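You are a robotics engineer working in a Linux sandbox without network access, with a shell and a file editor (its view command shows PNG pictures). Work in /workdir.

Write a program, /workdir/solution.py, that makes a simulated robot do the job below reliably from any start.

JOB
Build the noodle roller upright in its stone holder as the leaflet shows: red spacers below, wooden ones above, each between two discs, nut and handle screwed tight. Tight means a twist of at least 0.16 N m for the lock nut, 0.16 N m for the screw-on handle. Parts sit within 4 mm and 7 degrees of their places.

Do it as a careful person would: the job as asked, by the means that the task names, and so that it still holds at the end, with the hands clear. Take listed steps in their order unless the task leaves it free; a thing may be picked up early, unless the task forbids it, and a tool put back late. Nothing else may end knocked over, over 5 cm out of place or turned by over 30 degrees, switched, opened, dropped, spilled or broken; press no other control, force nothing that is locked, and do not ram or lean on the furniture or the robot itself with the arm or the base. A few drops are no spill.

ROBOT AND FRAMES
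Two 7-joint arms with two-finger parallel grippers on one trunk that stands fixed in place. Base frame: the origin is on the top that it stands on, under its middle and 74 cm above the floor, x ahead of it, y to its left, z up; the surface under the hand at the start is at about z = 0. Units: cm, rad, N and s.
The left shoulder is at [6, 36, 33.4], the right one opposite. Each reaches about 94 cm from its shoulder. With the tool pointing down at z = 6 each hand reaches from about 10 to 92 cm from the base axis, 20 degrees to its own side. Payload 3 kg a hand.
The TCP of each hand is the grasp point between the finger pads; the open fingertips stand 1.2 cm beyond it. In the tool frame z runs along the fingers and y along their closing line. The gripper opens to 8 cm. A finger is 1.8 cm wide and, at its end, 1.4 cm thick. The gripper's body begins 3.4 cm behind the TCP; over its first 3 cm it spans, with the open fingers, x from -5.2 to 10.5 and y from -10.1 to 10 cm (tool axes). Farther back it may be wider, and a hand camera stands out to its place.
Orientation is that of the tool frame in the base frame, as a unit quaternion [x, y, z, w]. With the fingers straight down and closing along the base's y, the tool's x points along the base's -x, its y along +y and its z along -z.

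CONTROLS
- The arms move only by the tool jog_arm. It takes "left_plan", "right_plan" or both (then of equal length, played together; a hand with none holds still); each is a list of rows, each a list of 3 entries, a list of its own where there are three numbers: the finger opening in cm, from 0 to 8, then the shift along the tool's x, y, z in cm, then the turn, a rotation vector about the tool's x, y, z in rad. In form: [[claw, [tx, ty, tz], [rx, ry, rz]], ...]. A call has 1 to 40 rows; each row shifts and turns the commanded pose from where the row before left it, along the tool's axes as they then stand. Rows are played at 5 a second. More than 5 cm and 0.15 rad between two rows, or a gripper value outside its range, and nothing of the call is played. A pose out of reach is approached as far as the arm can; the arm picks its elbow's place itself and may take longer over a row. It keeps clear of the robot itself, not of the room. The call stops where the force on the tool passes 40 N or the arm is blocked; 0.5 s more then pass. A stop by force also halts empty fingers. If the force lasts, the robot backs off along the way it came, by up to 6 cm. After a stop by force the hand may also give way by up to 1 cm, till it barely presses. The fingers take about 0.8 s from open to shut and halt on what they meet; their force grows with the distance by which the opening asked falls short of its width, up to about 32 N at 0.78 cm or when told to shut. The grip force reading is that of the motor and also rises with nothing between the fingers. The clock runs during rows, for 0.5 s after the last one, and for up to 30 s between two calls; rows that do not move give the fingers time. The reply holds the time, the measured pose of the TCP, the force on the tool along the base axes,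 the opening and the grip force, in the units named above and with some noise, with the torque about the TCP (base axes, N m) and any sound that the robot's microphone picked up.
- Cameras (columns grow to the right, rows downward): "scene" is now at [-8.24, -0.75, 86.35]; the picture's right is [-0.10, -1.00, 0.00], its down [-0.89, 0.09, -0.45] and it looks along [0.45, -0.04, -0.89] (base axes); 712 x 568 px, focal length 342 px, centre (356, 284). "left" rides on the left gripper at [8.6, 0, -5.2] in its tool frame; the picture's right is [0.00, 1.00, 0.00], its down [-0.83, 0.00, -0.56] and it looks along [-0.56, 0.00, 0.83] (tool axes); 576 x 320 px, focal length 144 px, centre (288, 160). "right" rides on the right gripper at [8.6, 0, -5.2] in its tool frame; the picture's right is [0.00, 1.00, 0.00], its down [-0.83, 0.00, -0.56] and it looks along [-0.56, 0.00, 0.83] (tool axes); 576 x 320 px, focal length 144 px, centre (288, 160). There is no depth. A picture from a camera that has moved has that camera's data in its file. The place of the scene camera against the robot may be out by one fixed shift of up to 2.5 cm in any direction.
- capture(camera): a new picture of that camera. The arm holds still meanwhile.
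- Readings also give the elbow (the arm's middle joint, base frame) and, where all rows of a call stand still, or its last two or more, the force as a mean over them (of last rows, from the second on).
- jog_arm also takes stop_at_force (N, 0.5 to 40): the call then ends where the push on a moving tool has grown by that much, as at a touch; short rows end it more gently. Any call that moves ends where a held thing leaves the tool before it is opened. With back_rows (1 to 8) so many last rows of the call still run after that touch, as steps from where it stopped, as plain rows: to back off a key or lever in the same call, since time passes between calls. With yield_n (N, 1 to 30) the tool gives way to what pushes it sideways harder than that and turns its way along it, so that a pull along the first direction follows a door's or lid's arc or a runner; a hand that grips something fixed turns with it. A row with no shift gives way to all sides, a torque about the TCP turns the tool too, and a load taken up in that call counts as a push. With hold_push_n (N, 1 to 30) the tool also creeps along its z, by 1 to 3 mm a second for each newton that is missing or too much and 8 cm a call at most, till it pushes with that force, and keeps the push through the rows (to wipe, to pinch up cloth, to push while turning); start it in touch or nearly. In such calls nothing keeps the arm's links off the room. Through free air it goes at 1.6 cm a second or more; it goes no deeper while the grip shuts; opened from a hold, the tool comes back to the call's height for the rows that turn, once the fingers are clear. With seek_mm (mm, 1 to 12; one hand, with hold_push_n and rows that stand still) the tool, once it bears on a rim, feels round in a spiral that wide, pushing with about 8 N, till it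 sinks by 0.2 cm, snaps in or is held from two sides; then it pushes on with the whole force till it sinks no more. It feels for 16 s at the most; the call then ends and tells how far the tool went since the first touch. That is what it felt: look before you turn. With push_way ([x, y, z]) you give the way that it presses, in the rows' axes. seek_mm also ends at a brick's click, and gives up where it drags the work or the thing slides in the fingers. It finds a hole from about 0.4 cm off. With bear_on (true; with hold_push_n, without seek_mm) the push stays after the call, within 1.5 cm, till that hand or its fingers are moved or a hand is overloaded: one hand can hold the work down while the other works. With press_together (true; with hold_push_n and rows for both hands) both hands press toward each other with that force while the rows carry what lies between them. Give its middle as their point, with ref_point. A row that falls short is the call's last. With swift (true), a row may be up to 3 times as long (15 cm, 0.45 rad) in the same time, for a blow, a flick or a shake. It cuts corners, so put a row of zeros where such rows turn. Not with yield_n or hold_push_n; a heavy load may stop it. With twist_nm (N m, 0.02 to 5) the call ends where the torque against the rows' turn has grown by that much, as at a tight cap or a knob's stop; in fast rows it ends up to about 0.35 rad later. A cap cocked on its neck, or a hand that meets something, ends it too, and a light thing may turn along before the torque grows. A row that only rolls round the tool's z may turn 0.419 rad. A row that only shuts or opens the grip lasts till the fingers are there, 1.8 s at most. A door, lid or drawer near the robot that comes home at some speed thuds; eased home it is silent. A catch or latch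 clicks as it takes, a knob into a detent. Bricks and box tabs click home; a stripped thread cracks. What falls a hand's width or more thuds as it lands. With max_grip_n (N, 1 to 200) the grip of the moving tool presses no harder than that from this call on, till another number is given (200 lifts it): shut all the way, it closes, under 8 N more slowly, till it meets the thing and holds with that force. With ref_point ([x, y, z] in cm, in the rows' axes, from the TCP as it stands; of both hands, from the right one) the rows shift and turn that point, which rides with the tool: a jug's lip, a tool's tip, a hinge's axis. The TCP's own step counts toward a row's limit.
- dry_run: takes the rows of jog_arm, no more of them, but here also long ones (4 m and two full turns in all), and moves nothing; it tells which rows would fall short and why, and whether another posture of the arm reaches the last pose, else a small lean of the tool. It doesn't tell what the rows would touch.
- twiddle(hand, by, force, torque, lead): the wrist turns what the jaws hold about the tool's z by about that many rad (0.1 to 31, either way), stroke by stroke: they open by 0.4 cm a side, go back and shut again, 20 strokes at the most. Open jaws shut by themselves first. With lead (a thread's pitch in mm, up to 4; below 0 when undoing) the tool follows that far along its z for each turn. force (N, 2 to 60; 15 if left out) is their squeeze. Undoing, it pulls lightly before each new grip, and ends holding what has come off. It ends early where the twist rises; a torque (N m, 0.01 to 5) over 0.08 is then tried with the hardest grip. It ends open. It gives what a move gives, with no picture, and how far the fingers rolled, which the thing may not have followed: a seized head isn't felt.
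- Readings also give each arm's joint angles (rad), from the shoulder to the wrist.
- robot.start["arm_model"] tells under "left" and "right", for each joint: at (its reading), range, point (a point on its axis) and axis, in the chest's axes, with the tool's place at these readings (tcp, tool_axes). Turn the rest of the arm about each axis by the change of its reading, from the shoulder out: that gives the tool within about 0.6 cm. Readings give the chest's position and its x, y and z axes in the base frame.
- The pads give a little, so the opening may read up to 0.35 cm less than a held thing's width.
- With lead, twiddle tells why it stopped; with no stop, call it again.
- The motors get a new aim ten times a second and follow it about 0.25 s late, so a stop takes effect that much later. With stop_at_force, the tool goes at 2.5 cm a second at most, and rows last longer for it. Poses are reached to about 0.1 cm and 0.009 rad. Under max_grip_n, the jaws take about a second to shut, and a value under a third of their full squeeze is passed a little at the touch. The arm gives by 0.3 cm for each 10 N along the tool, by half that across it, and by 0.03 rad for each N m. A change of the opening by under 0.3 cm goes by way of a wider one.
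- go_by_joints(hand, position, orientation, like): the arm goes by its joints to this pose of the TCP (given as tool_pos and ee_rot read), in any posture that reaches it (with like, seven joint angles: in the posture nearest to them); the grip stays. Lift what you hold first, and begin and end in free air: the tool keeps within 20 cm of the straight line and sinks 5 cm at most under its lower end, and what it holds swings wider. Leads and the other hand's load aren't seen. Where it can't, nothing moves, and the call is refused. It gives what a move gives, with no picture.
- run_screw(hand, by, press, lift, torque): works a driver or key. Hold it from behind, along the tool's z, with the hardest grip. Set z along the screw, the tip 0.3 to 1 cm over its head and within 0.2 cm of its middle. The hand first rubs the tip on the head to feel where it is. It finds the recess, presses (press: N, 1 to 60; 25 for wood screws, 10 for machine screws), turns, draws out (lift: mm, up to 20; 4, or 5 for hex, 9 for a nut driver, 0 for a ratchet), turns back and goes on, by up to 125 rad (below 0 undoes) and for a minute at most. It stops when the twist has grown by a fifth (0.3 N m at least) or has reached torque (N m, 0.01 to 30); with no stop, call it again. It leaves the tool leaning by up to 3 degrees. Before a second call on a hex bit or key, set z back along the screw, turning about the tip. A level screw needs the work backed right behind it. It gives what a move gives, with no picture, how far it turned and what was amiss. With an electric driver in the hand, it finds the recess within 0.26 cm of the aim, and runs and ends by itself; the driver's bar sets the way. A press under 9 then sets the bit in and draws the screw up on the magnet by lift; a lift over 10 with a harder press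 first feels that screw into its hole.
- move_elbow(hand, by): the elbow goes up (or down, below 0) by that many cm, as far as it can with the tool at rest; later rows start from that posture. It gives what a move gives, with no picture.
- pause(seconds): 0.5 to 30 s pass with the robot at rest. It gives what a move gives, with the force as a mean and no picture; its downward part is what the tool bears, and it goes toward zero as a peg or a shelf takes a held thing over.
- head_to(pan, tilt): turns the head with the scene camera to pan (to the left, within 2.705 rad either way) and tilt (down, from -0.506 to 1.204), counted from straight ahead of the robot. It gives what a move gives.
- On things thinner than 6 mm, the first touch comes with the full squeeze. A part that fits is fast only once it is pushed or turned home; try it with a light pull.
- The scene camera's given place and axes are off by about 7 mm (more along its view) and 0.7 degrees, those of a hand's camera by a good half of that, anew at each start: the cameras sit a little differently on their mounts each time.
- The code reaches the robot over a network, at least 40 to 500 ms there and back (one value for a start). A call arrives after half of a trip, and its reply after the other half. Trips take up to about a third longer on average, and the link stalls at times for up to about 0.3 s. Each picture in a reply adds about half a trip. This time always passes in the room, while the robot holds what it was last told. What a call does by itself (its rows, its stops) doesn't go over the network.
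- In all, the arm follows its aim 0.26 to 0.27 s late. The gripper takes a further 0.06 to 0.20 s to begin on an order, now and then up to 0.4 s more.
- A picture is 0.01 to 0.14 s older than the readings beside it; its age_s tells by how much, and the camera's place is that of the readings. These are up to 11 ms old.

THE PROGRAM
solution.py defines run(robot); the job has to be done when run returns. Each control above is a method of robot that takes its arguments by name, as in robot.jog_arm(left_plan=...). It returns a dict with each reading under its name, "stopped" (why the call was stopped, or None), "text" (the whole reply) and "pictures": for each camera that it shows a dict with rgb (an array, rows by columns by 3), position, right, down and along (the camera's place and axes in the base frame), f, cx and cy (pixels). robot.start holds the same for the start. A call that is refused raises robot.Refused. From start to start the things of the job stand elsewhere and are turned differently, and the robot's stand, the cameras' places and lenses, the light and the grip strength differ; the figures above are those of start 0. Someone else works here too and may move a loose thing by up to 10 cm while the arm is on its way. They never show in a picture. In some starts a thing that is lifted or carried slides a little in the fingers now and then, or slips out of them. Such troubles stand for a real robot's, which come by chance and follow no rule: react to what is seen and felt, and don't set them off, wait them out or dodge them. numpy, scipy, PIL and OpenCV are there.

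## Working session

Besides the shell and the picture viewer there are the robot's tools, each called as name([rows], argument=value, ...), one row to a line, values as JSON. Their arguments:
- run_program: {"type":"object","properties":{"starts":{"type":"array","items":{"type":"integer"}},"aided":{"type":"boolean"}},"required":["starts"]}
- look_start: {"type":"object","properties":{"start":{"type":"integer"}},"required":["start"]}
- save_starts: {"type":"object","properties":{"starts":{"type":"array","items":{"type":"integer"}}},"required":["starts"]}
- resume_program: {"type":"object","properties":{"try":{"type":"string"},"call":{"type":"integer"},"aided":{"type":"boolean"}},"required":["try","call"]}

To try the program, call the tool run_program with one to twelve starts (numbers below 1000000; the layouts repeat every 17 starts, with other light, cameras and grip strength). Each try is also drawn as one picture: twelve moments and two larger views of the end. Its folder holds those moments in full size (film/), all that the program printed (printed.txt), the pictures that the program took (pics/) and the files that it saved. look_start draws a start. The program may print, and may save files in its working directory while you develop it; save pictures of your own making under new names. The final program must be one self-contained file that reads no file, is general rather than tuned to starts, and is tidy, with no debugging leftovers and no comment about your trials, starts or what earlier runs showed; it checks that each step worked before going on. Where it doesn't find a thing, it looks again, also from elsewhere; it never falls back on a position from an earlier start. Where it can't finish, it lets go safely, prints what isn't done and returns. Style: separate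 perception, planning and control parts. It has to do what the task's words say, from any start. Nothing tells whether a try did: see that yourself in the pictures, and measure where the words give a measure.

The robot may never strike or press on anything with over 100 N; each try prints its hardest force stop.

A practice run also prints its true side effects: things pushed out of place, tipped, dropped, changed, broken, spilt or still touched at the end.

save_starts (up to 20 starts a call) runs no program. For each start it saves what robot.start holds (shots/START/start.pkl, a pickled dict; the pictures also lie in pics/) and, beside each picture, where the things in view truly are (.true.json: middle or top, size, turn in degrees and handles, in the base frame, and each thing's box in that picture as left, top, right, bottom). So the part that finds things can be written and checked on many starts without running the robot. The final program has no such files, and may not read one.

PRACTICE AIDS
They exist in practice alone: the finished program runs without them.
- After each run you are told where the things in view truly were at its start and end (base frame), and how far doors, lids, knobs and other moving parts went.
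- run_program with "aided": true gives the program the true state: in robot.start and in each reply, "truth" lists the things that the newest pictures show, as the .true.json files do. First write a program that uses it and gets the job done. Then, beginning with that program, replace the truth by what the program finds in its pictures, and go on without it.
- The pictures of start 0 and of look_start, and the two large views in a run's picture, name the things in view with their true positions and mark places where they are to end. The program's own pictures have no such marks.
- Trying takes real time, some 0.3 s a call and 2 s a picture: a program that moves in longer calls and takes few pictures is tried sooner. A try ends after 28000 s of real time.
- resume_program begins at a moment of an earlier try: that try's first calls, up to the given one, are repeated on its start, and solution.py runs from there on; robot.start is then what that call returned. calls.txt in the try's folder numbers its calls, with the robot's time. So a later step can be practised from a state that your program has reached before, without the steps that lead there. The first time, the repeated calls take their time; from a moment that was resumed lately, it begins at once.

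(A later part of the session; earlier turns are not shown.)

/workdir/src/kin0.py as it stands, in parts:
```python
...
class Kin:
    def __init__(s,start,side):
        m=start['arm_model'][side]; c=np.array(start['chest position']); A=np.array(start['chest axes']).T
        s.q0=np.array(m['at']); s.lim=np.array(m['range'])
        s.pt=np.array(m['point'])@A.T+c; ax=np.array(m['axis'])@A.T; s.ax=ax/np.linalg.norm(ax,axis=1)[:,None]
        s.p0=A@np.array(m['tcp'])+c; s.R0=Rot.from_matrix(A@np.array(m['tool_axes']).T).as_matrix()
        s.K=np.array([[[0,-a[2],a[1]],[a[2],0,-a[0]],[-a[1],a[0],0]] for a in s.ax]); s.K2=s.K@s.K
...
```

View /workdir/tmp/a.png

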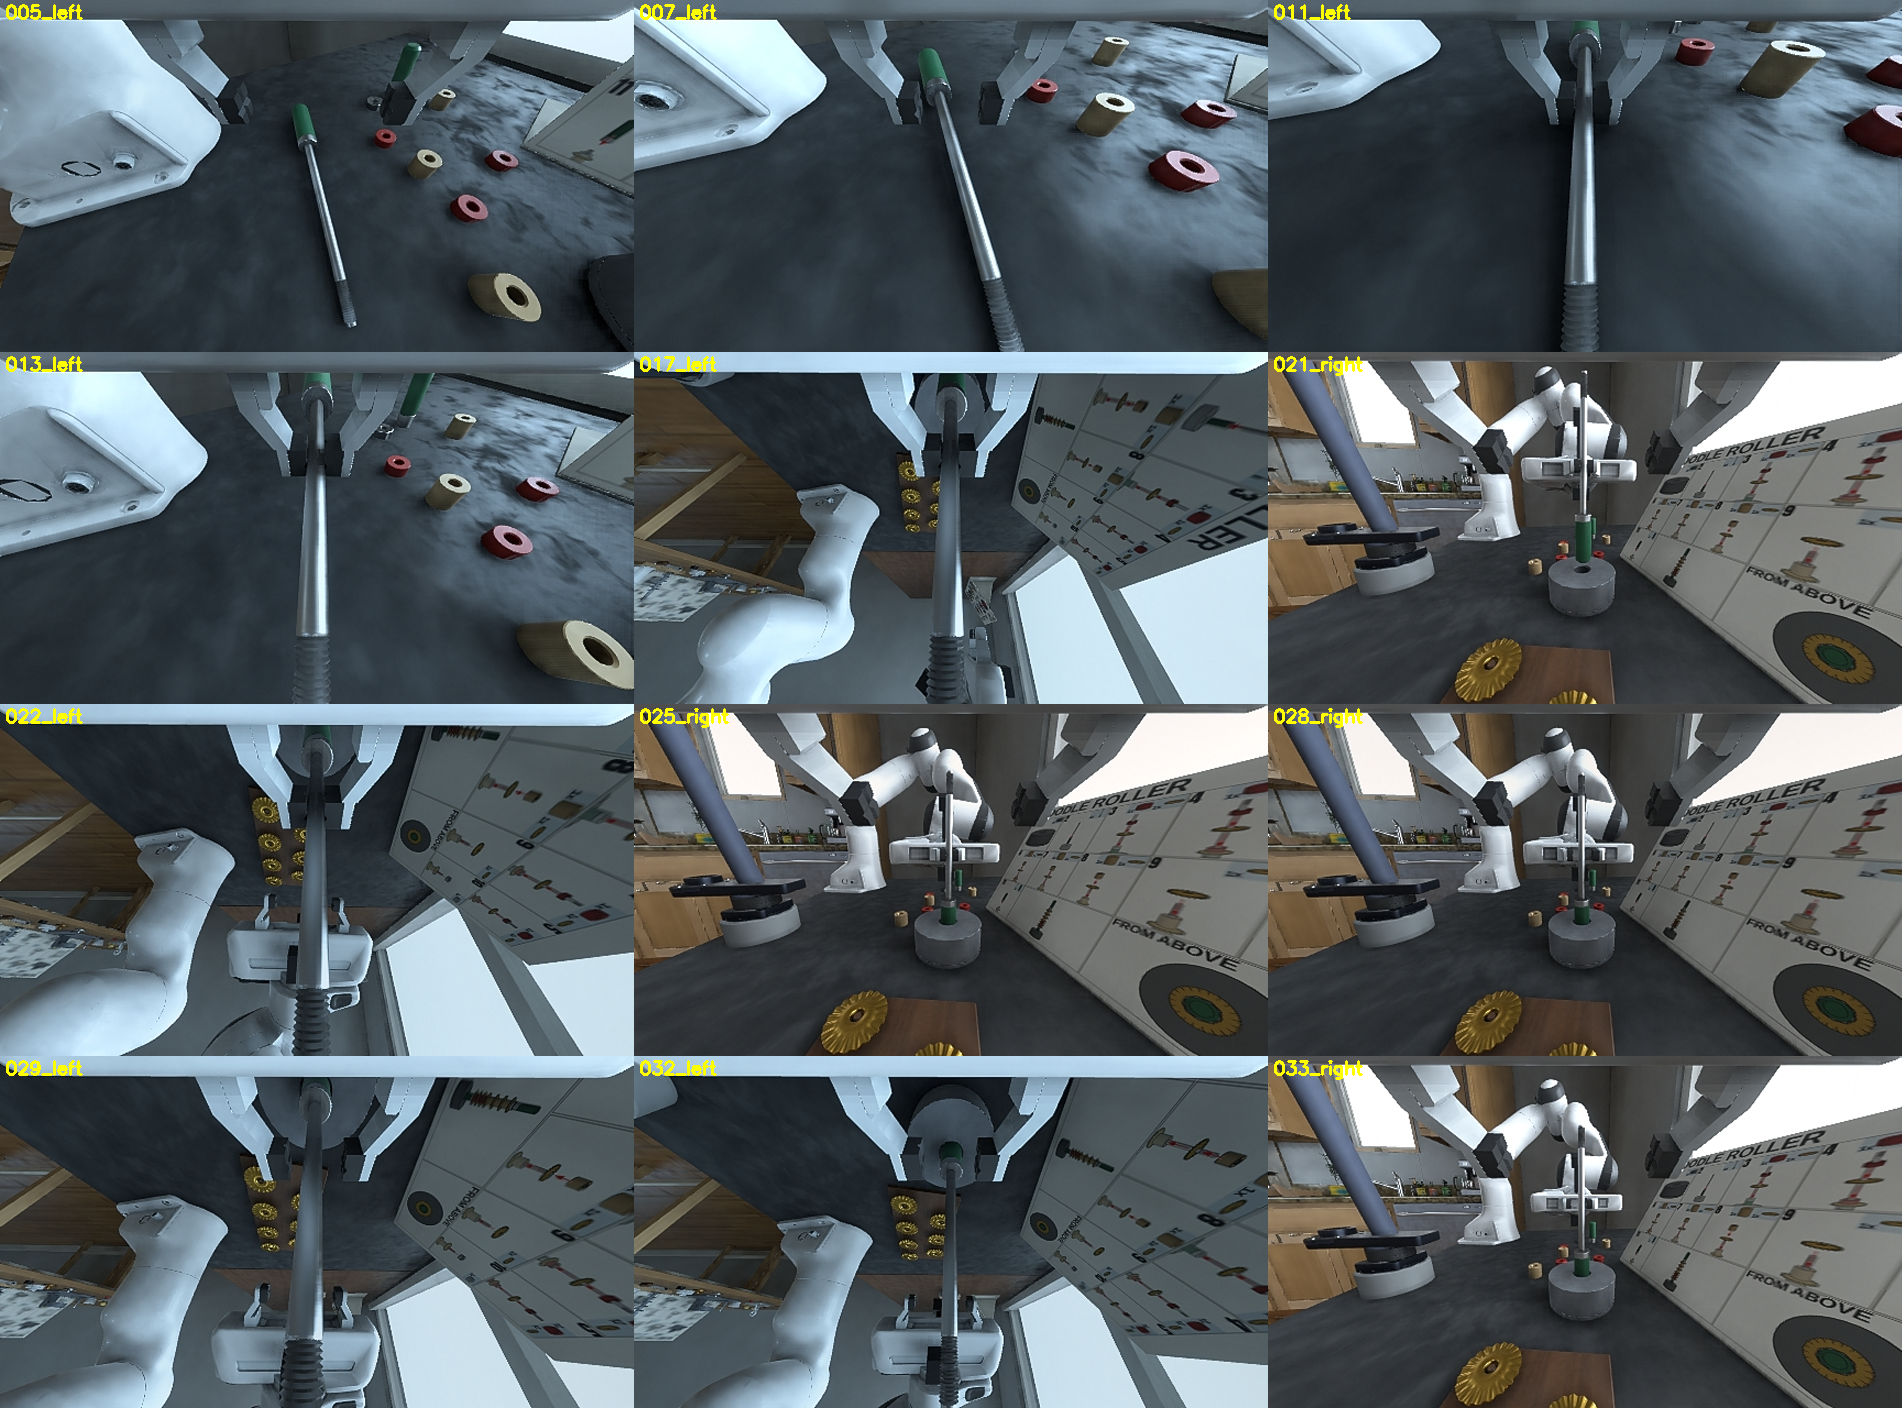

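```bash
cd /workdir; cat > tmp/rect.py <<'E'
import json,cv2,numpy as np
def rect(f,p,e1,e2,rng1,rng2,sc=60,grid=1,gain=1.3):
    im=cv2.imread(f+'.png'); c=json.load(open(f+'.json'))
    u=np.arange(rng1[0],rng1[1],1/sc); v=np.arange(rng2[0],rng2[1],1/sc)
    U,V=np.meshgrid(u,v)
    X=np.array(p)+U[...,None]*np.array(e1)+V[...,None]*np.array(e2)-np.array(c['position'])
    z=X@c['along']; mx=(c['cx']+c['f']*(X@c['right'])/z-.5).astype('f4'); my=(c['cy']+c['f']*(X@c['down'])/z-.5).astype('f4')
    o=cv2.remap(im,mx,my,cv2.INTER_CUBIC); o=np.clip(o*gain,0,255).astype('u1')
    for a in np.arange(np.ceil(rng1[0]),rng1[1],grid):
        x=int((a-rng1[0])*sc); o[::4,x]=(0,255,255) if a==0 else (0,200,0); cv2.putText(o,str(int(a)),(x+2,12),0,.4,(0,255,255))
    for a in np.arange(np.ceil(rng2[0]),rng2[1],grid):
        x=int((a-rng2[0])*sc); o[x,::4]=(0,255,255) if a==0 else (0,200,0); cv2.putText(o,str(int(a)),(2,x+12),0,.4,(0,255,255))
    return o
E
cat > tmp/t4.py <<'E'
from rect import *
P='runs/004_start0/pics/'
a=rect(P+'032_left',[36.5,-8.5,0],[1,0,0],[0,0,-1],(-2,2),(-29,-15))
b=rect(P+'029_left',[36.5,-8.5,0],[1,0,0],[0,0,-1],(-2,2),(-29,-15))
c=rect(P+'033_right',[36.5,-8.5,0],[1,0,0],[0,0,-1],(-7,7),(-28,0),sc=30)
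d=np.array([-.545,-.839,0]); d=np.array([np.cos(np.radians(247)),np.sin(np.radians(247)),0])
e=rect(P+'005_left',[20.4,18,0.9],np.cross(d,[0,0,1]),-d,(-3,3),(-14,14),sc=30,gain=1.8)
cv2.imwrite('tmp/a.png',np.hstack([a,b,c,e]))
E
PYTHONPATH=tmp python3 tmp/t4.py
```

```text
Traceback (most recent call last):
  File "/workdir/tmp/t4.py", line 1, in <module>
    from rect import *
  File "/workdir/tmp/rect.py", line 1, in <module>
    import json,cv2,numpy as np
ModuleNotFoundError: No module named 'cv2'
```

View /workdir/tmp/a.png

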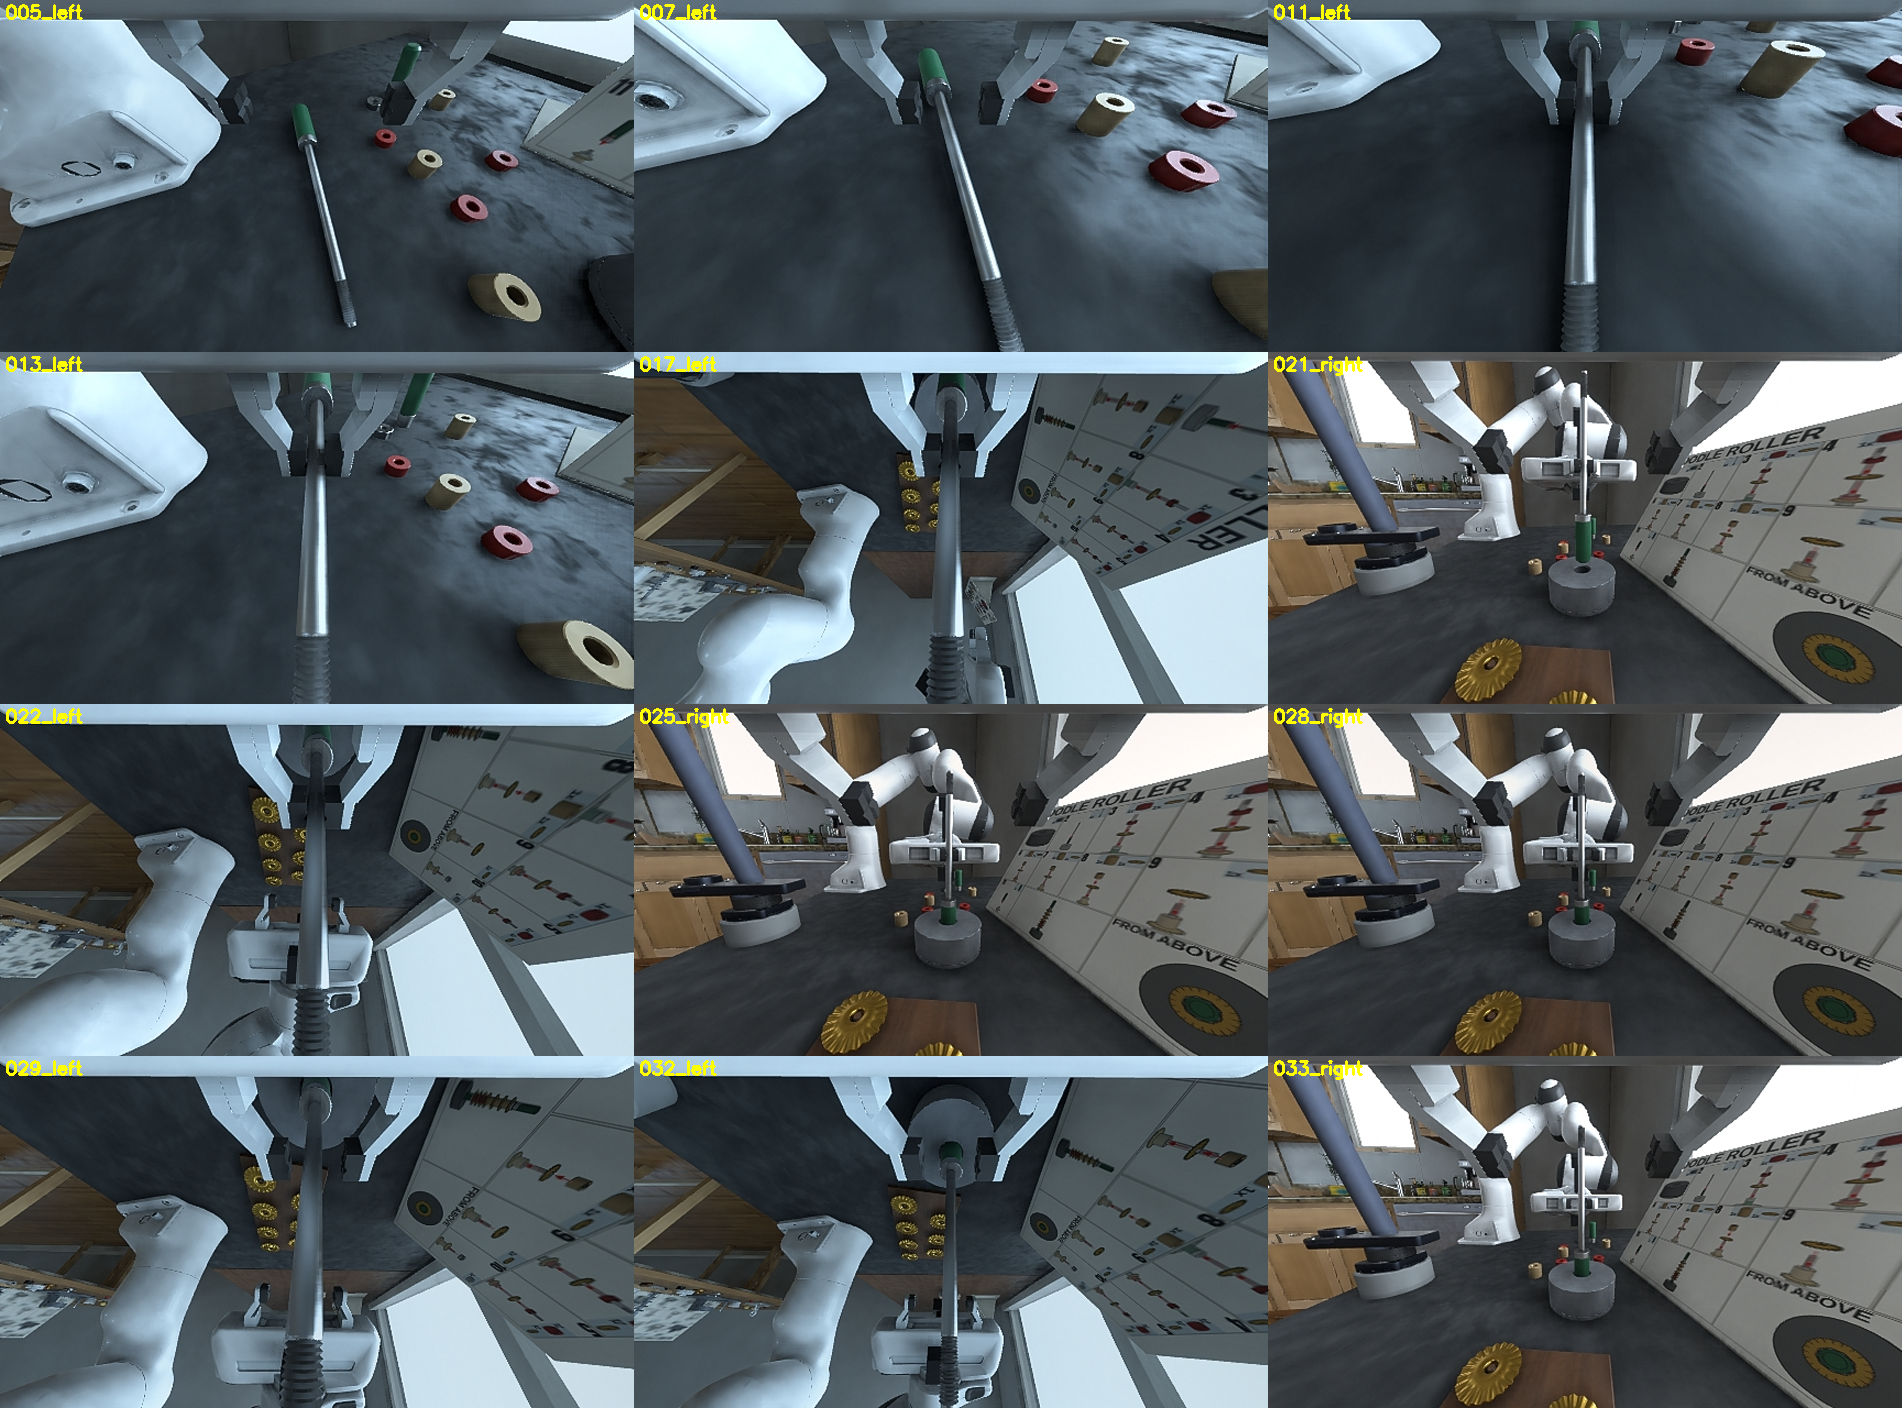

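```bash
cd /workdir; python3 tmp/t4.py
```

```text
(no output)
```

View /workdir/tmp/a.png

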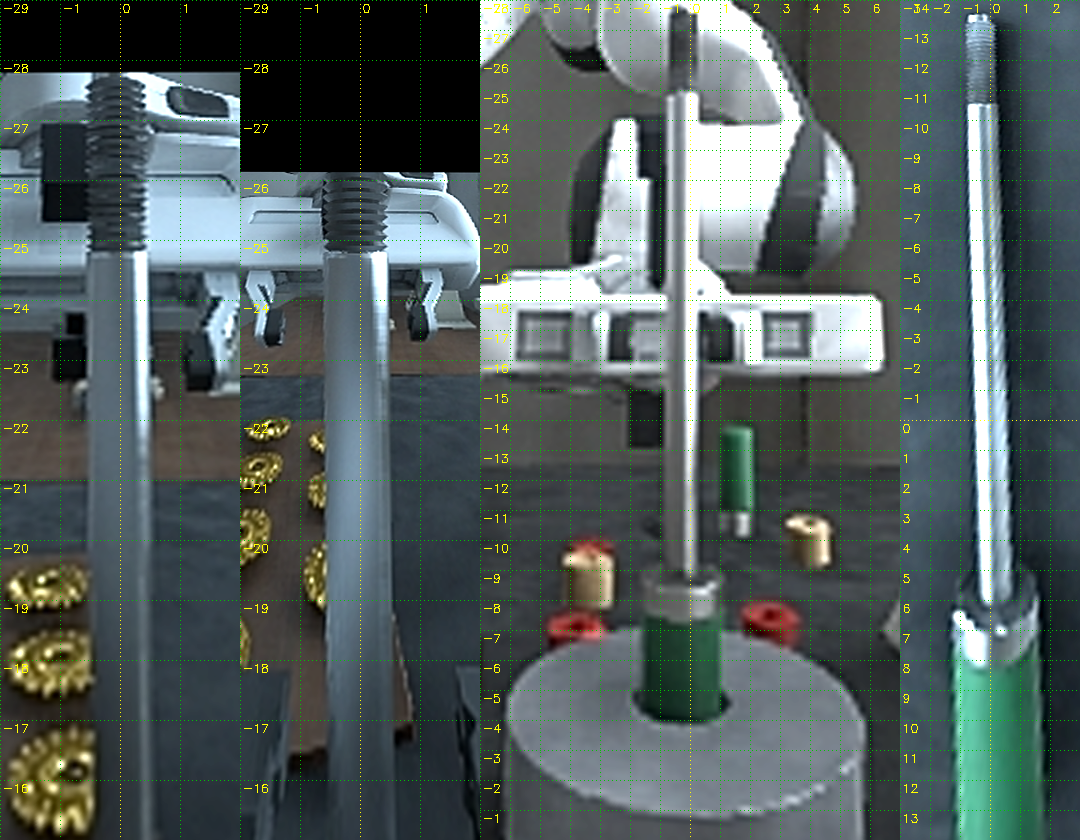

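```bash
cd /workdir; cat > tmp/t5.py <<'E'
from rect import *
ims=[]
for s in (0,2,7,13,16,1,4,15):
    o=rect(f'shots/{s}/pics/000_scene',[0,0,0],[0,-1,0],[-1,0,0],(-80,80),(-100,20),sc=3,grid=10,gain=1.6)
    cv2.putText(o,str(s),(30,40),0,1,(0,0,255),2); ims.append(o)
cv2.imwrite('tmp/a.png',np.vstack([np.hstack(ims[:4]),np.hstack(ims[4:])]))
E
python3 tmp/t5.py
```

```text
(no output)
```

View /workdir/tmp/a.png

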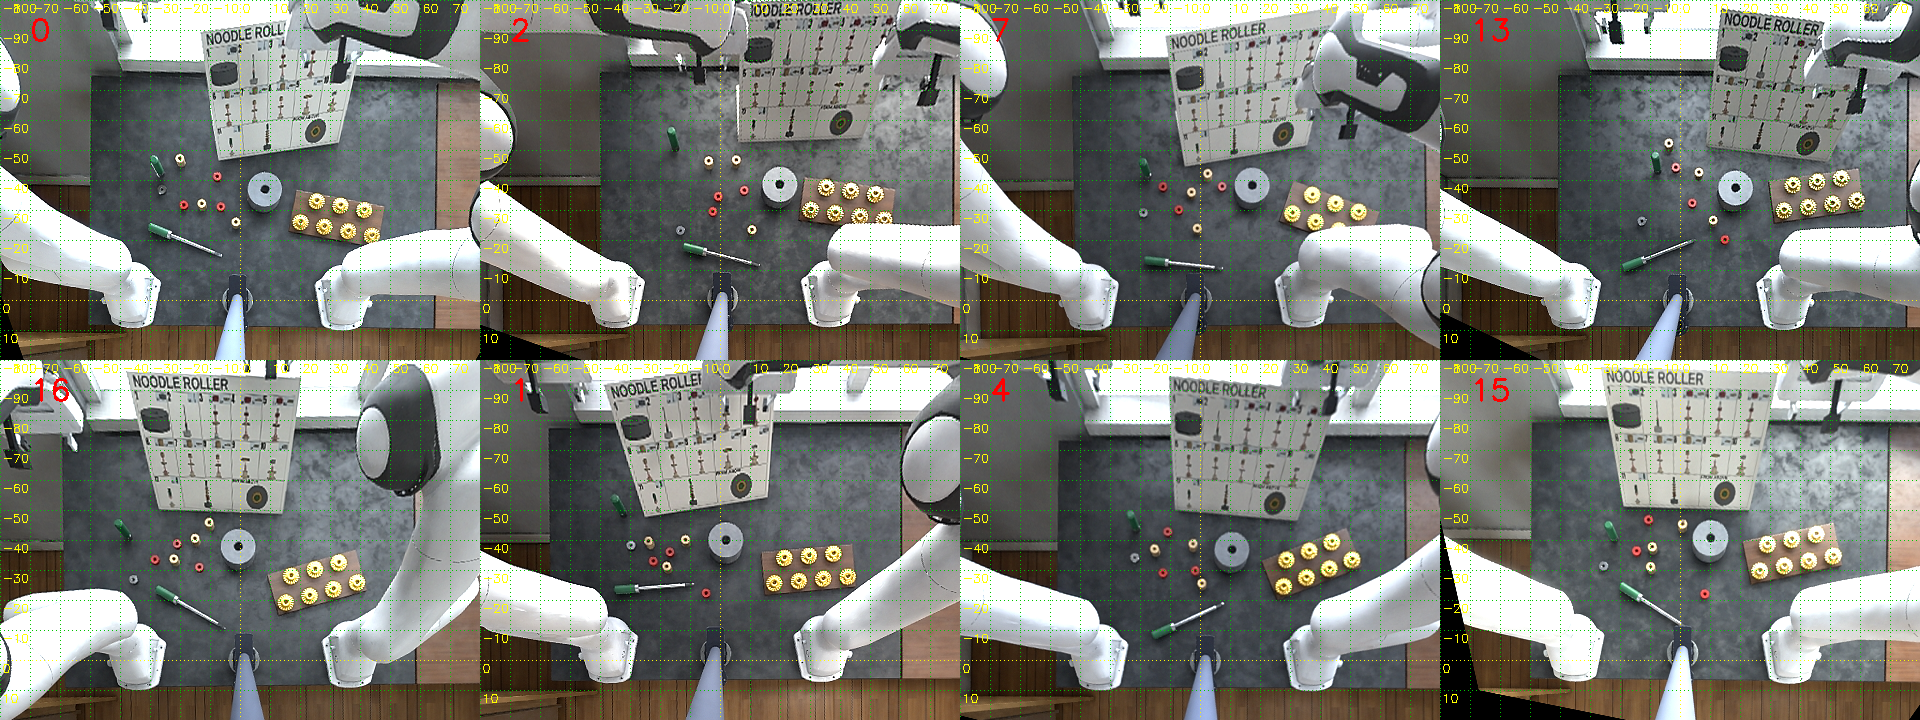

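```bash
cd /workdir; cat > tmp/t5.py <<'E'
from rect import *
a=rect('runs/004_start0/pics/033_right',[0,0,0],[1,0,0],[0,0,-1],(-15,15),(-35,3),sc=16,grid=2,gain=2)
b=rect('runs/003_start0/pics/022_left',[0,0,7],[1,0,0],[0,-1,0],(-15,15),(-19,19),sc=16,grid=2,gain=2)
c=rect('runs/002_start0/pics/021_right',[27,-20.9,2.2],[0,-1,0],[-1,0,0],(-8,30),(-22,16),sc=16,grid=2,gain=1)
cv2.imwrite('tmp/a.png',np.hstack([a,b,c]))
E
python3 tmp/t5.py
```

```text
(no output)
```

View /workdir/tmp/a.png

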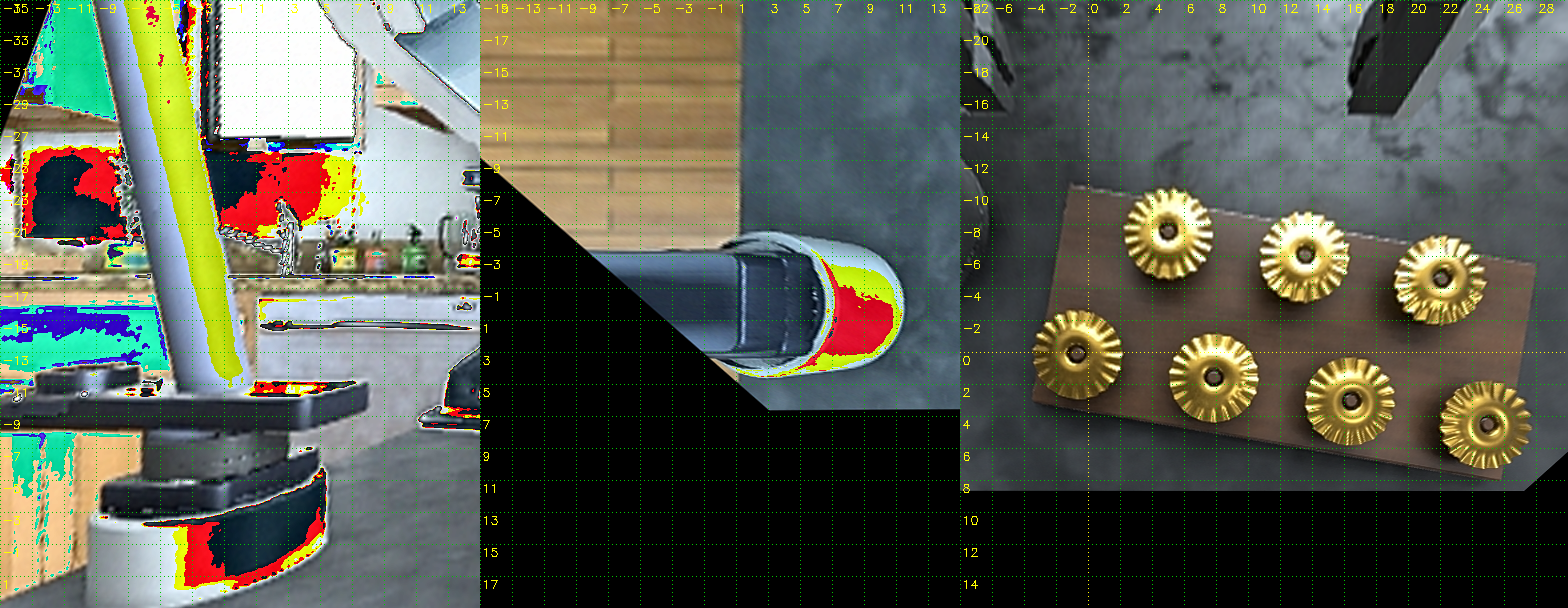

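```bash
cd /workdir; sed -i 's/o=np.clip(o\*gain/o=np.clip(o*float(gain)/' tmp/rect.py; cat > src/a_head.py <<'E'
"""Builds the noodle roller in its stone holder.

The order is the leaflet's: spindle, three times a disc and a red spacer, three times a disc
and a wooden spacer, the last disc, the lock nut, the handle.  Lengths are in cm, angles in rad.
The file has five parts: geometry, perception, planning, control and the job itself.
"""
from dataclasses import dataclass, field

import cv2
import numpy as np
from scipy import ndimage
from scipy.optimize import least_squares
from scipy.spatial.transform import Rotation

# ======================================================================================
# Geometry and the parts' measures
# ======================================================================================

EX, EY, UP = np.eye(3)
SIDES = ("left", "right")


def unit(v):
    v = np.asarray(v, float)
    return v / np.linalg.norm(v, axis=-1, keepdims=True)


def turn(vector):
    """Rotation matrix of a rotation vector."""
    return Rotation.from_rotvec(vector).as_matrix()


def turn_vector(matrix):
    return Rotation.from_matrix(matrix).as_rotvec()


def heading(angle):
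    return np.array([np.cos(angle), np.sin(angle), 0.0])


def pointing_down(yaw, lean=0.0, roll=0.0):
    """Tool axes with the camera looking toward `yaw`; `lean` swings the fingertips that way."""
    return turn(UP * yaw) @ turn(EX * roll) @ turn(-EY * lean) @ np.diag([-1.0, 1.0, -1.0])


def square_to(axis):
    """Two unit vectors square to `axis` and to each other."""
    first = unit(np.cross(EY if abs(axis[1]) < 0.9 else EX, axis))
    return first, np.cross(axis, first)


@dataclass
class Pose:
    p: np.ndarray
    R: np.ndarray

    def to_base(self, point):
        return np.asarray(point) @ self.R.T + self.p

    def to_tool(self, point):
        return (np.asarray(point) - self.p) @ self.R

    def moved(self, shift):
        return Pose(self.p + shift, self.R)

    def turned(self, vector, about):
        rotation = turn(vector)
        return Pose(about + rotation @ (self.p - about), rotation @ self.R)


E
cat > src/c_plan.py <<'E'
# ======================================================================================
# Planning
# ======================================================================================

# Balls that enclose the links, as (link, x, y, z, radius) from the shoulder with all joints at 0.
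LINK_BALLS = np.array(
    [(0, -3, 0, -27, 10.0), (0, 0, 0, -20, 7.0), (1, 0, 0, -12, 6.3), (1, 0, 0, -5, 6.3)]
    + [(1, 0, y, 0, 6.3) for y in (-6.5, 0, 6.5)]
    + [(2, 0, 0, z, 6.3) for z in (8, 15)] + [(3, 1, 0, 22, 6.3)]
    + [(3, 8.25, y, 31.6, 6.3) for y in (-5, 0, 5)]
    + [(4, 3, 0, 38, 6.3), (4, 0, 0, 43, 6.2), (5, 0, 0, 49, 6.0)]
    + [(5, 0, s * y, z, r) for y, z, r in ((3, 55, 5), (7, 62, 4), (7, 70, 5.3)) for s in (-1, 1)]
    + [(6, 0, 0, 70, 5.4), (6, -8.8, 0, 66, 5.0), (6, -8.8, 0, 71, 5.0)]
    + [(7, -8.8, 0, 76, 4.9), (7, -8.8, 6, 77, 3.2)], float)
# Balls that enclose the gripper's body, its box and its camera, as (x, y, z, radius) in tool axes.
BODY_BALLS = np.array(
    [(0, y, -5.4, 2.25) for y in np.linspace(-8.2, 8.2, 9)]
    + [(0, y, -8.8, 2.9) for y in np.linspace(-7.6, 7.6, 5)]
    + [(-3.5, 0, -6.0, 2.7), (-3.5, 0, -7.5, 2.7), (9.6, 0, -6.6, 2.8), (5.5, 0, -8.4, 1.8)], float)
# The same for one finger, with y counted from its pad.
FINGER_BALLS = np.array([(-0.35, 0.7, 0.5, 0.72), (0.35, 0.7, 0.5, 0.72), (-0.35, 0.75, -0.4, 0.75),
                         (0.35, 0.75, -0.4, 0.75), (0, 1.45, -1.4, 1.1), (0, 1.8, -2.6, 1.2)])
MOUNT_RODS = (((0, 0, 0), (0, 0, 3), 5.8), ((-12, 0, 10), (3.5, 0, 10), 3.6), ((-1, 0, 10), (-16, 0, 90), 3.2))
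WALL_X = 73.0
NO_LOAD = np.zeros((0, 4))


def hand_balls(opening, load=NO_LOAD):
    """Balls of the gripper at this opening and of what it holds, in tool axes."""
    finger = FINGER_BALLS + (0, opening / 2, 0, 0)
    return np.vstack([BODY_BALLS, finger, finger * (1, -1, 1, 1), load])


class Kinematics:
    """One arm as a chain of turning joints; every method works on many postures at once."""

    def __init__(self, start, side):
        model = start["arm_model"][side]
        chest, axes = np.array(start["chest position"]), np.array(start["chest axes"]).T
        self.low, self.high = np.array(model["range"]).T
        self._set_chain(np.array(model["point"]) @ axes.T + chest, unit(np.array(model["axis"]) @ axes.T),
                        axes @ model["tcp"] + chest, axes @ np.array(model["tool_axes"]).T)
        tcp, tool_axes, points, joint_axes, _ = self.forward(-np.array([model["at"]]))
        self._set_chain(points[0], joint_axes[0], tcp[0], tool_axes[0])
        self.shoulder = self.points[0]

    def _set_chain(self, points, axes, tcp, tool_axes):
        self.points, self.axes, self.tcp = points, axes, tcp
        self.tool_axes = Rotation.from_matrix(tool_axes).as_matrix()
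        self.cross = np.array([np.cross(np.eye(3), axis) for axis in axes])

    def forward(self, q):
        """TCP, tool axes, joint points, joint axes and each link's motion."""
        R, t = np.tile(np.eye(3), (len(q), 1, 1)), np.zeros((len(q), 3))
        points, axes, links = [], [], [(R, t)]
        for angle, point, axis, K in zip(q.T[:, :, None, None], self.points, self.axes, self.cross):
            points.append(R @ point + t)
            axes.append(R @ axis)
            R = R @ (np.eye(3) + np.sin(angle) * K + (1 - np.cos(angle)) * (K @ K))
            t = points[-1] - R @ point
            links.append((R, t))
        return R @ self.tcp + t, R @ self.tool_axes, np.stack(points, 1), np.stack(axes, 1), links

    def pose(self, q):
        p, R = self.forward(np.array([q]))[:2]
        return Pose(p[0], R[0])

    def solve(self, p, R, q, steps=36):
        """Postures near the seeds `q` that reach the poses, eased away from the joints' ends."""
        q = np.array(q, float)
        for step in range(steps):
            tcp, tool_axes, points, axes, _ = self.forward(q)
            error = np.hstack([(p - tcp) / 30, turn_vector(R @ tool_axes.transpose(0, 2, 1))])
            Jt = np.concatenate([np.cross(axes, tcp[:, None] - points) / 30, axes], 2)
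            J = Jt.transpose(0, 2, 1)
            ease = np.maximum(self.low + 0.45 - q, 0) - np.maximum(q - self.high + 0.45, 0)
            ease = ease[..., None] * (0.6 if step < steps - 6 else 0.0)
            move = (ease + Jt @ np.linalg.solve(J @ Jt + 4e-4 * np.eye(6), error[..., None] - J @ ease))[..., 0]
            move *= np.minimum(1, 0.5 / np.abs(move).max(1, keepdims=True).clip(1e-9))
            q = np.clip(q + move, self.low + 0.02, self.high - 0.02)
        return q, np.linalg.norm(error, axis=1) < 1.5e-3

    def slack(self, q):
        return np.minimum(q - self.low, self.high - q).min(-1)

    def balls(self, q, hand):
        """Centres (postures, balls, 3) and radii of the links' balls followed by the hand's."""
        tcp, tool_axes, _, _, links = self.forward(q)
        centres = [links[int(link)][0] @ (self.shoulder + (x, y, z)) + links[int(link)][1]
                   for link, x, y, z, _ in LINK_BALLS]
        of_hand = hand[:, :3] @ tool_axes.transpose(0, 2, 1) + tcp[:, None]
        return np.concatenate([np.stack(centres, 1), of_hand], 1), np.r_[LINK_BALLS[:, 4], hand[:, 3]]


def ball_gap(centres, radii, other_centres, other_radii):
    """Smallest gap between two sets of balls, for each posture."""
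    squared = ((centres ** 2).sum(-1)[..., None] + (other_centres ** 2).sum(-1)[..., None, :]
               - 2 * centres @ np.swapaxes(other_centres, -1, -2))
    return (np.sqrt(squared.clip(0)) - radii[:, None] - other_radii).min((-1, -2))


@dataclass
class Room:
    """What a hand must keep off: rods (end, end, radius), drums (centre, radius, top) and wedges."""
    rods: list = field(default_factory=lambda: list(MOUNT_RODS))
    drums: list = field(default_factory=list)
    wedges: list = field(default_factory=list)

    def distance(self, points):
        """Distance to the nearest thing, the table left out."""
        gap = WALL_X - points[..., 0]
        for start, end, radius in self.rods:
            line, offset = np.subtract(end, start), points - start
            along = np.clip(offset @ line / (line @ line), 0, 1)
            gap = np.minimum(gap, np.linalg.norm(offset - along[..., None] * line, axis=-1) - radius)
        for centre, radius, top in self.drums:
            out = np.hypot(points[..., 0] - centre[0], points[..., 1] - centre[1]) - radius
            over = points[..., 2] - top
            gap = np.minimum(gap, np.hypot(out.clip(0), over.clip(0)) + np.maximum(out, over).clip(None, 0))
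        for normals, offsets in self.wedges:
            gap = np.minimum(gap, (points @ normals.T - offsets).max(-1))
        return gap

    def hand_gap(self, poses, hand):
        """Clearance of the hand alone in each pose; only the fingertips may come near the table."""
        centres = np.array([pose.to_base(hand[:, :3]) for pose in poses])
        above = (centres[..., 2] - hand[:, 3])[:, :len(BODY_BALLS)]
        return np.minimum((self.distance(centres) - hand[:, 3]).min(1), above.min(1))


class Planner:
    """Postures and joint paths of one arm that keep clear of the room and of the robot itself."""
    LINK_MARGIN = 1.0
    BASE, FORE = LINK_BALLS[:, 0] <= 2, LINK_BALLS[:, 0] == 5

    def __init__(self, kinematics, room, hand, other_arm):
        self.kin, self.room, self.hand, self.other_arm = kinematics, room, hand, other_arm
        self.random = np.random.default_rng(0)

    def gaps(self, q):
        """Clearance of each posture from the room and from the robot."""
        centres, radii = self.kin.balls(q, self.hand)
        link = np.r_[LINK_BALLS[:, 0], np.full(len(self.hand), 8)]
        moving = link >= 2
        padded = (radii + self.LINK_MARGIN * (link < 8))[moving]
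        from_room = np.minimum(self.room.distance(centres[:, moving]), centres[:, moving, 2]) - padded
        base, fore, tip, hand = link <= 2, link == 5, link >= 6, link == 8
        from_robot = np.min([ball_gap(centres[:, tip], radii[tip], centres[:, base], radii[base]),
                             ball_gap(centres[:, hand], radii[hand], centres[:, fore], radii[fore]) + 4,
                             ball_gap(centres[:, moving], radii[moving], *self.other_arm)], 0)
        return from_room.min(1), from_robot

    def postures(self, poses, near, tries=24):
        """Postures that reach the poses with the elbow up, and for each the number of its pose."""
        seeds = self.random.uniform(self.kin.low, self.kin.high, (len(poses), tries, 7))
        p = np.repeat([pose.p for pose in poses], tries, 0)
        R = np.repeat([pose.R for pose in poses], tries, 0)
        bearing = np.arctan2(*(p - self.kin.shoulder).T[1::-1]).reshape(-1, tries) * self.kin.axes[0, 2]
        seeds[..., 0] = bearing + self.random.normal(0, 0.6, bearing.shape)
        seeds[..., 1:4] = self.random.normal((0.3, 0, 2.3), (0.4, 0.6, 0.4), bearing.shape + (3,))
        seeds[:, 0] = near
        q, reached = self.kin.solve(p, R, seeds.reshape(-1, 7))
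        reached &= self.kin.forward(q)[2][:, 3, 2] > self.kin.shoulder[2] - 2
        return q[reached], np.repeat(np.arange(len(poses)), tries)[reached]

    def _line(self, a, b):
        return np.linspace(a, b, int(np.abs(b - a).max() / 0.045) + 2)

    def _free(self, a, b, need):
        line = self._line(a, b)
        for part in (line[2::5], line):
            if len(part):
                from_room, from_robot = self.gaps(part)
                if from_room.min() < need[0] or from_robot.min() < need[1]:
                    return False
        return True

    def _vias(self, a, b, need, count=90):
        """Clear postures scattered round the way from a to b, most of them higher up."""
        share = self.random.choice([0.0, 0.25, 0.5, 0.75, 1.0], count)[:, None]
        seeds = a + share * (b - a) + self.random.normal(0, 0.12, (count, 7))
        p, R = self.kin.forward(seeds)[:2]
        lifted, _ = self.kin.solve(p + self.random.normal((0, 0, 10), (5, 5, 7), (count, 3)), R, seeds, 8)
        scattered = np.clip(seeds + self.random.normal(0, 0.4, (count, 7)), self.kin.low + 0.1, self.kin.high - 0.1)
        vias = np.vstack([lifted, scattered])
        from_room, from_robot = self.gaps(vias)
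        vias = vias[(from_room > need[0] + 1) & (from_robot > need[1] + 1) & (self.kin.slack(vias) > 0.08)]
        return vias[np.argsort(np.linalg.norm(vias - a, axis=1) + np.linalg.norm(vias - b, axis=1))]

    def path(self, a, b):
        """Postures after `a`, ending with `b`, joined by clear straight lines; None if none is found."""
        from_room, from_robot = self.gaps(np.array([a, b]))
        need = min(2.0, from_room.min() - 0.2), min(2.0, from_robot.min() - 0.4)
        if self._free(a, b, need):
            return self._hops(a, b)
        from_a, to_b = [], []
        for via in self._vias(a, b, need)[:70]:
            first, second = self._free(a, via, need), self._free(via, b, need)
            if first and second:
                return self._hops(a, via) + self._hops(via, b)
            pairs = [(via, other) for other in to_b[:4] if first] + [(other, via) for other in from_a[:4] if second]
            for one, two in pairs:
                if self._free(one, two, need):
                    return self._hops(a, one) + self._hops(one, two) + self._hops(two, b)
            from_a += [via] * first
            to_b += [via] * second
        return None

    def _hops(self, a, b):
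        """Cuts a joint line into pieces whose TCP stays as near to straight as go_by_joints asks."""
        tcp = self.kin.forward(self._line(a, b))[0]
        chord = tcp[-1] - tcp[0]
        along = np.clip((tcp - tcp[0]) @ chord / max(chord @ chord, 1e-6), 0, 1)
        bow = np.linalg.norm(tcp - tcp[0] - along[:, None] * chord, axis=1).max()
        if bow < 15 and tcp[:, 2].min() > min(tcp[0, 2], tcp[-1, 2]) - 3.5:
            return [b]
        return self._hops(a, (a + b) / 2) + self._hops((a + b) / 2, b)


E
cat > tmp/t6.py <<'E'
import pickle,time,json
exec(open('/workdir/src/a_head.py').read()); exec(open('/workdir/src/c_plan.py').read())
np.set_printoptions(suppress=True,linewidth=200,precision=2)
st=pickle.load(open('/workdir/shots/0/start.pkl','rb'))
K={s:Kinematics(st,s) for s in SIDES}
print(K['right'].pose([-0.654, -1.278, 1.522, 3.033, 1.492, 1.286, -0.539]).p)
c,r=K['left'].balls(np.array([st['left_joint angles']]),hand_balls(8))
P=Planner(K['right'],Room(),hand_balls(8),(c[0],r))
acc=[[-1.14, 0.11, 0.76, 2.83, 2.83, -0.24, -0.08],[-0.54, 0.21, 0.3, 2.86, 2.49, -0.1, 0.4],[0.39, 0.14, -1.1, 2.86, -2.61, -0.25, 0.35],[-0.57, 0.18, -0.29, 2.94, -2.19, -0.06, -0.24],[-1.19, 0.11, 0.84, 2.84, 2.77, -0.24, -3.14],[-2.42, 0.16, 2.07, 2.85, 2.76, -0.39, -3.13],[0.58, 0.09, -0.75, 2.86, -2.87, -0.23, -0.44],[-0.04, 0.19, -0.27, 2.89, -2.52, -0.08, -0.93],[0.12, 0.21, 0.55, 2.88, 2.16, -0.13, 1.63],[0.17, 0.22, 0.48, 2.87, 2.24, -0.13, -1.61],[-0.23, -0.53, 0.35, 3.0, 1.25, 0.98, -2.31]]
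lim=[[-1.74, 0.08, 1.35, 2.83, 2.88, -0.3, -0.14],[0.8, 0.09, -1.42, 2.84, -2.82, -0.3, 0.65],[1.05, 0.07, -1.22, 2.86, -2.88, -0.26, -0.43],[-0.654, -1.278, 1.522, 3.033, 1.492, 1.286, -0.539]]
ref=[[ 0.44,0.15,-0.81,2.94,-2.34,-0.15,0.41],[-0.49,0.15,0.71,2.91,2.44,-0.15,-2.24],[-0.28,0.08,0.34,2.98,2.83,-0.09,0.36]]
for a in (acc,lim,ref): print(P.gaps(np.array(a))[1])
# reach study for discs
def study(side,tgt):
    other='left' if side=='right' else 'right'
    park={'left':[-0.5,-0.3,0,2.2,0,1.2,0],'right':[-1.0,-0.3,0,2.2,0,1.2,0]}[other]
    c,r=K[other].balls(np.array([park]),hand_balls(8))
    P=Planner(K[side],Room(),hand_balls(6.5),(c[0],r))
    cand=[(y,l) for y in np.arange(0,6.28,np.pi/6) for l in (0,-.2,.2,-.4,.4)]
    poses=[Pose(np.array([*tgt,2.4]),pointing_down(y,l)) for y,l in cand]
    t=time.time()
    q,i=P.postures(poses,np.zeros(7)+[0,0,0,2.3,0,.5,0],12)
    if not len(q): return 'none'
    q2,ok=K[side].solve(np.array([poses[k].p+[0,0,5] for k in i]),np.array([poses[k].R for k in i]),q,12)
    g=np.minimum(P.gaps(q)[1],P.gaps(q2)[1]); s=np.minimum(K[side].slack(q),K[side].slack(q2))*ok
    out=''
    for l in (0,.2,.4):
        m=np.array([abs(cand[k][1])==l for k in i])
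        if not m.any(): out+=' | none'; continue
        sc=np.where(m,np.minimum(g/15,s),-9); b=np.argmax(sc)
        out+=f' | y{np.degrees(cand[i[b]][0]):4.0f} l{cand[i[b]][1]:4.1f} g{g[b]:4.1f} s{s[b]:.2f} q5 {q[b,4]:4.1f}'
    return out+f' {time.time()-t:.1f}s'
for tgt in [(19.7,-37.8),(19.6,-46),(19.9,-29.6),(22.6,-47.6),(19.7,-55.2),(22.2,-38.1),(25.7,-29),(26.2,-53.7),(28.4,-37.4),(31,-36),(34,-36)]:
    for s in SIDES: print(tgt,s[0],study(s,tgt))
E
python3 tmp/t6.py
```

```text
[ 30.62 -27.63  12.03]
[5.03 6.61 3.5  2.71 2.11 2.21 4.   5.08 8.4  2.5  8.25]
[2.13 1.85 1.53 3.53]
[ 0.68 -0.86  0.83]
(19.7, -37.8) l  | y  60 l 0.0 g-3.6 s0.20 q5 -1.1 | y 240 l 0.2 g-1.5 s0.64 q5 -0.5 | y 210 l 0.4 g 0.6 s0.46 q5 -0.6 0.2s
(19.7, -37.8) r  | y 180 l 0.0 g 0.5 s0.00 q5  2.6 | y 150 l 0.2 g 2.1 s0.14 q5 -2.5 | y 210 l 0.4 g 3.5 s0.07 q5  2.5 0.1s
(19.6, -46) l  | none | y 270 l 0.2 g-6.2 s0.36 q5 -0.0 | y 270 l 0.4 g-1.7 s0.45 q5 -0.6 0.1s
(19.6, -46) r  | y  30 l 0.0 g 0.7 s0.04 q5  2.5 | y 180 l 0.2 g 4.9 s0.19 q5 -2.5 | y 210 l 0.4 g 2.2 s0.12 q5 -2.5 0.1s
(19.9, -29.6) l  | y 300 l 0.0 g-2.3 s0.74 q5 -0.8 | y 210 l 0.2 g 2.6 s0.43 q5 -1.1 | y 210 l 0.4 g 4.7 s0.65 q5 -0.5 0.2s
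(19.9, -29.6) r  | y 150 l 0.0 g 0.4 s0.00 q5  2.7 | y 210 l 0.2 g 3.4 s0.19 q5  2.5 | y 330 l-0.4 g 2.5 s0.10 q5 -2.6 0.1s
(22.6, -47.6) l  | none | none | y  90 l-0.4 g-1.4 s0.34 q5 -0.5 0.1s
(22.6, -47.6) r  | y 120 l 0.0 g 5.9 s0.21 q5 -2.5 | y 210 l 0.2 g 4.7 s0.21 q5  2.4 | y  60 l 0.4 g 2.5 s0.17 q5 -2.4 0.1s
(19.7, -55.2) l none
(19.7, -55.2) r  | y 210 l 0.0 g 5.3 s0.28 q5 -2.4 | y 210 l-0.2 g 5.0 s0.24 q5  2.2 | y 210 l-0.4 g 4.8 s0.21 q5  2.4 0.2s
(22.2, -38.1) l  | y  60 l 0.0 g-2.8 s0.15 q5 -1.1 | y  60 l-0.2 g 0.8 s0.16 q5 -1.1 | y 240 l 0.4 g 1.5 s0.42 q5 -0.9 0.2s
(22.2, -38.1) r  | y  30 l 0.0 g 0.3 s0.06 q5 -2.5 | y 210 l 0.2 g 4.8 s0.20 q5  2.5 | y 240 l 0.4 g 1.5 s0.13 q5 -2.5 0.1s
(25.7, -29) l  | y 270 l 0.0 g 3.4 s0.70 q5 -0.8 | y 240 l 0.2 g 7.2 s0.49 q5 -1.2 | y 210 l 0.4 g 8.6 s0.62 q5 -0.5 0.1s
(25.7, -29) r  | y 150 l 0.0 g 6.2 s0.23 q5  2.5 | y 300 l-0.2 g 4.1 s0.25 q5 -2.4 | y 300 l 0.4 g 3.1 s0.23 q5 -2.4 0.1s
(26.2, -53.7) l none
(26.2, -53.7) r  | y  90 l 0.0 g 9.3 s0.22 q5  2.5 | y 270 l 0.2 g 8.4 s0.30 q5  2.4 | y 300 l-0.4 g 8.4 s0.29 q5  1.5 0.2s
(28.4, -37.4) l  | y 150 l 0.0 g 0.8 s0.37 q5 -1.0 | y 120 l-0.2 g 3.3 s0.52 q5 -1.0 | y 240 l 0.4 g 7.4 s0.41 q5 -0.8 0.1s
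(28.4, -37.4) r  | y 120 l 0.0 g 6.9 s0.27 q5 -2.4 | y 270 l 0.2 g 5.0 s0.27 q5  2.4 | y 270 l 0.4 g 5.0 s0.21 q5 -2.4 0.1s
(31, -36) l  | y 150 l 0.0 g 3.3 s0.38 q5 -1.0 | y 240 l 0.2 g 6.7 s0.41 q5 -0.9 | y 270 l 0.4 g 7.7 s0.67 q5 -0.5 0.1s
(31, -36) r  | y 330 l 0.0 g 7.6 s0.26 q5 -2.6 | y 300 l 0.2 g 7.9 s0.27 q5  2.4 | y 300 l 0.4 g 5.1 s0.24 q5 -2.5 0.2s
(34, -36) l  | y 150 l 0.0 g 5.2 s0.35 q5 -1.0 | y 240 l 0.2 g 7.4 s0.50 q5 -0.6 | y 270 l 0.4 g 9.0 s0.64 q5 -0.5 0.1s
(34, -36) r  | y 330 l 0.0 g 9.9 s0.21 q5 -2.6 | y 240 l-0.2 g 9.1 s0.31 q5  2.4 | y 300 l 0.4 g 8.1 s0.33 q5 -2.4 0.2s
```

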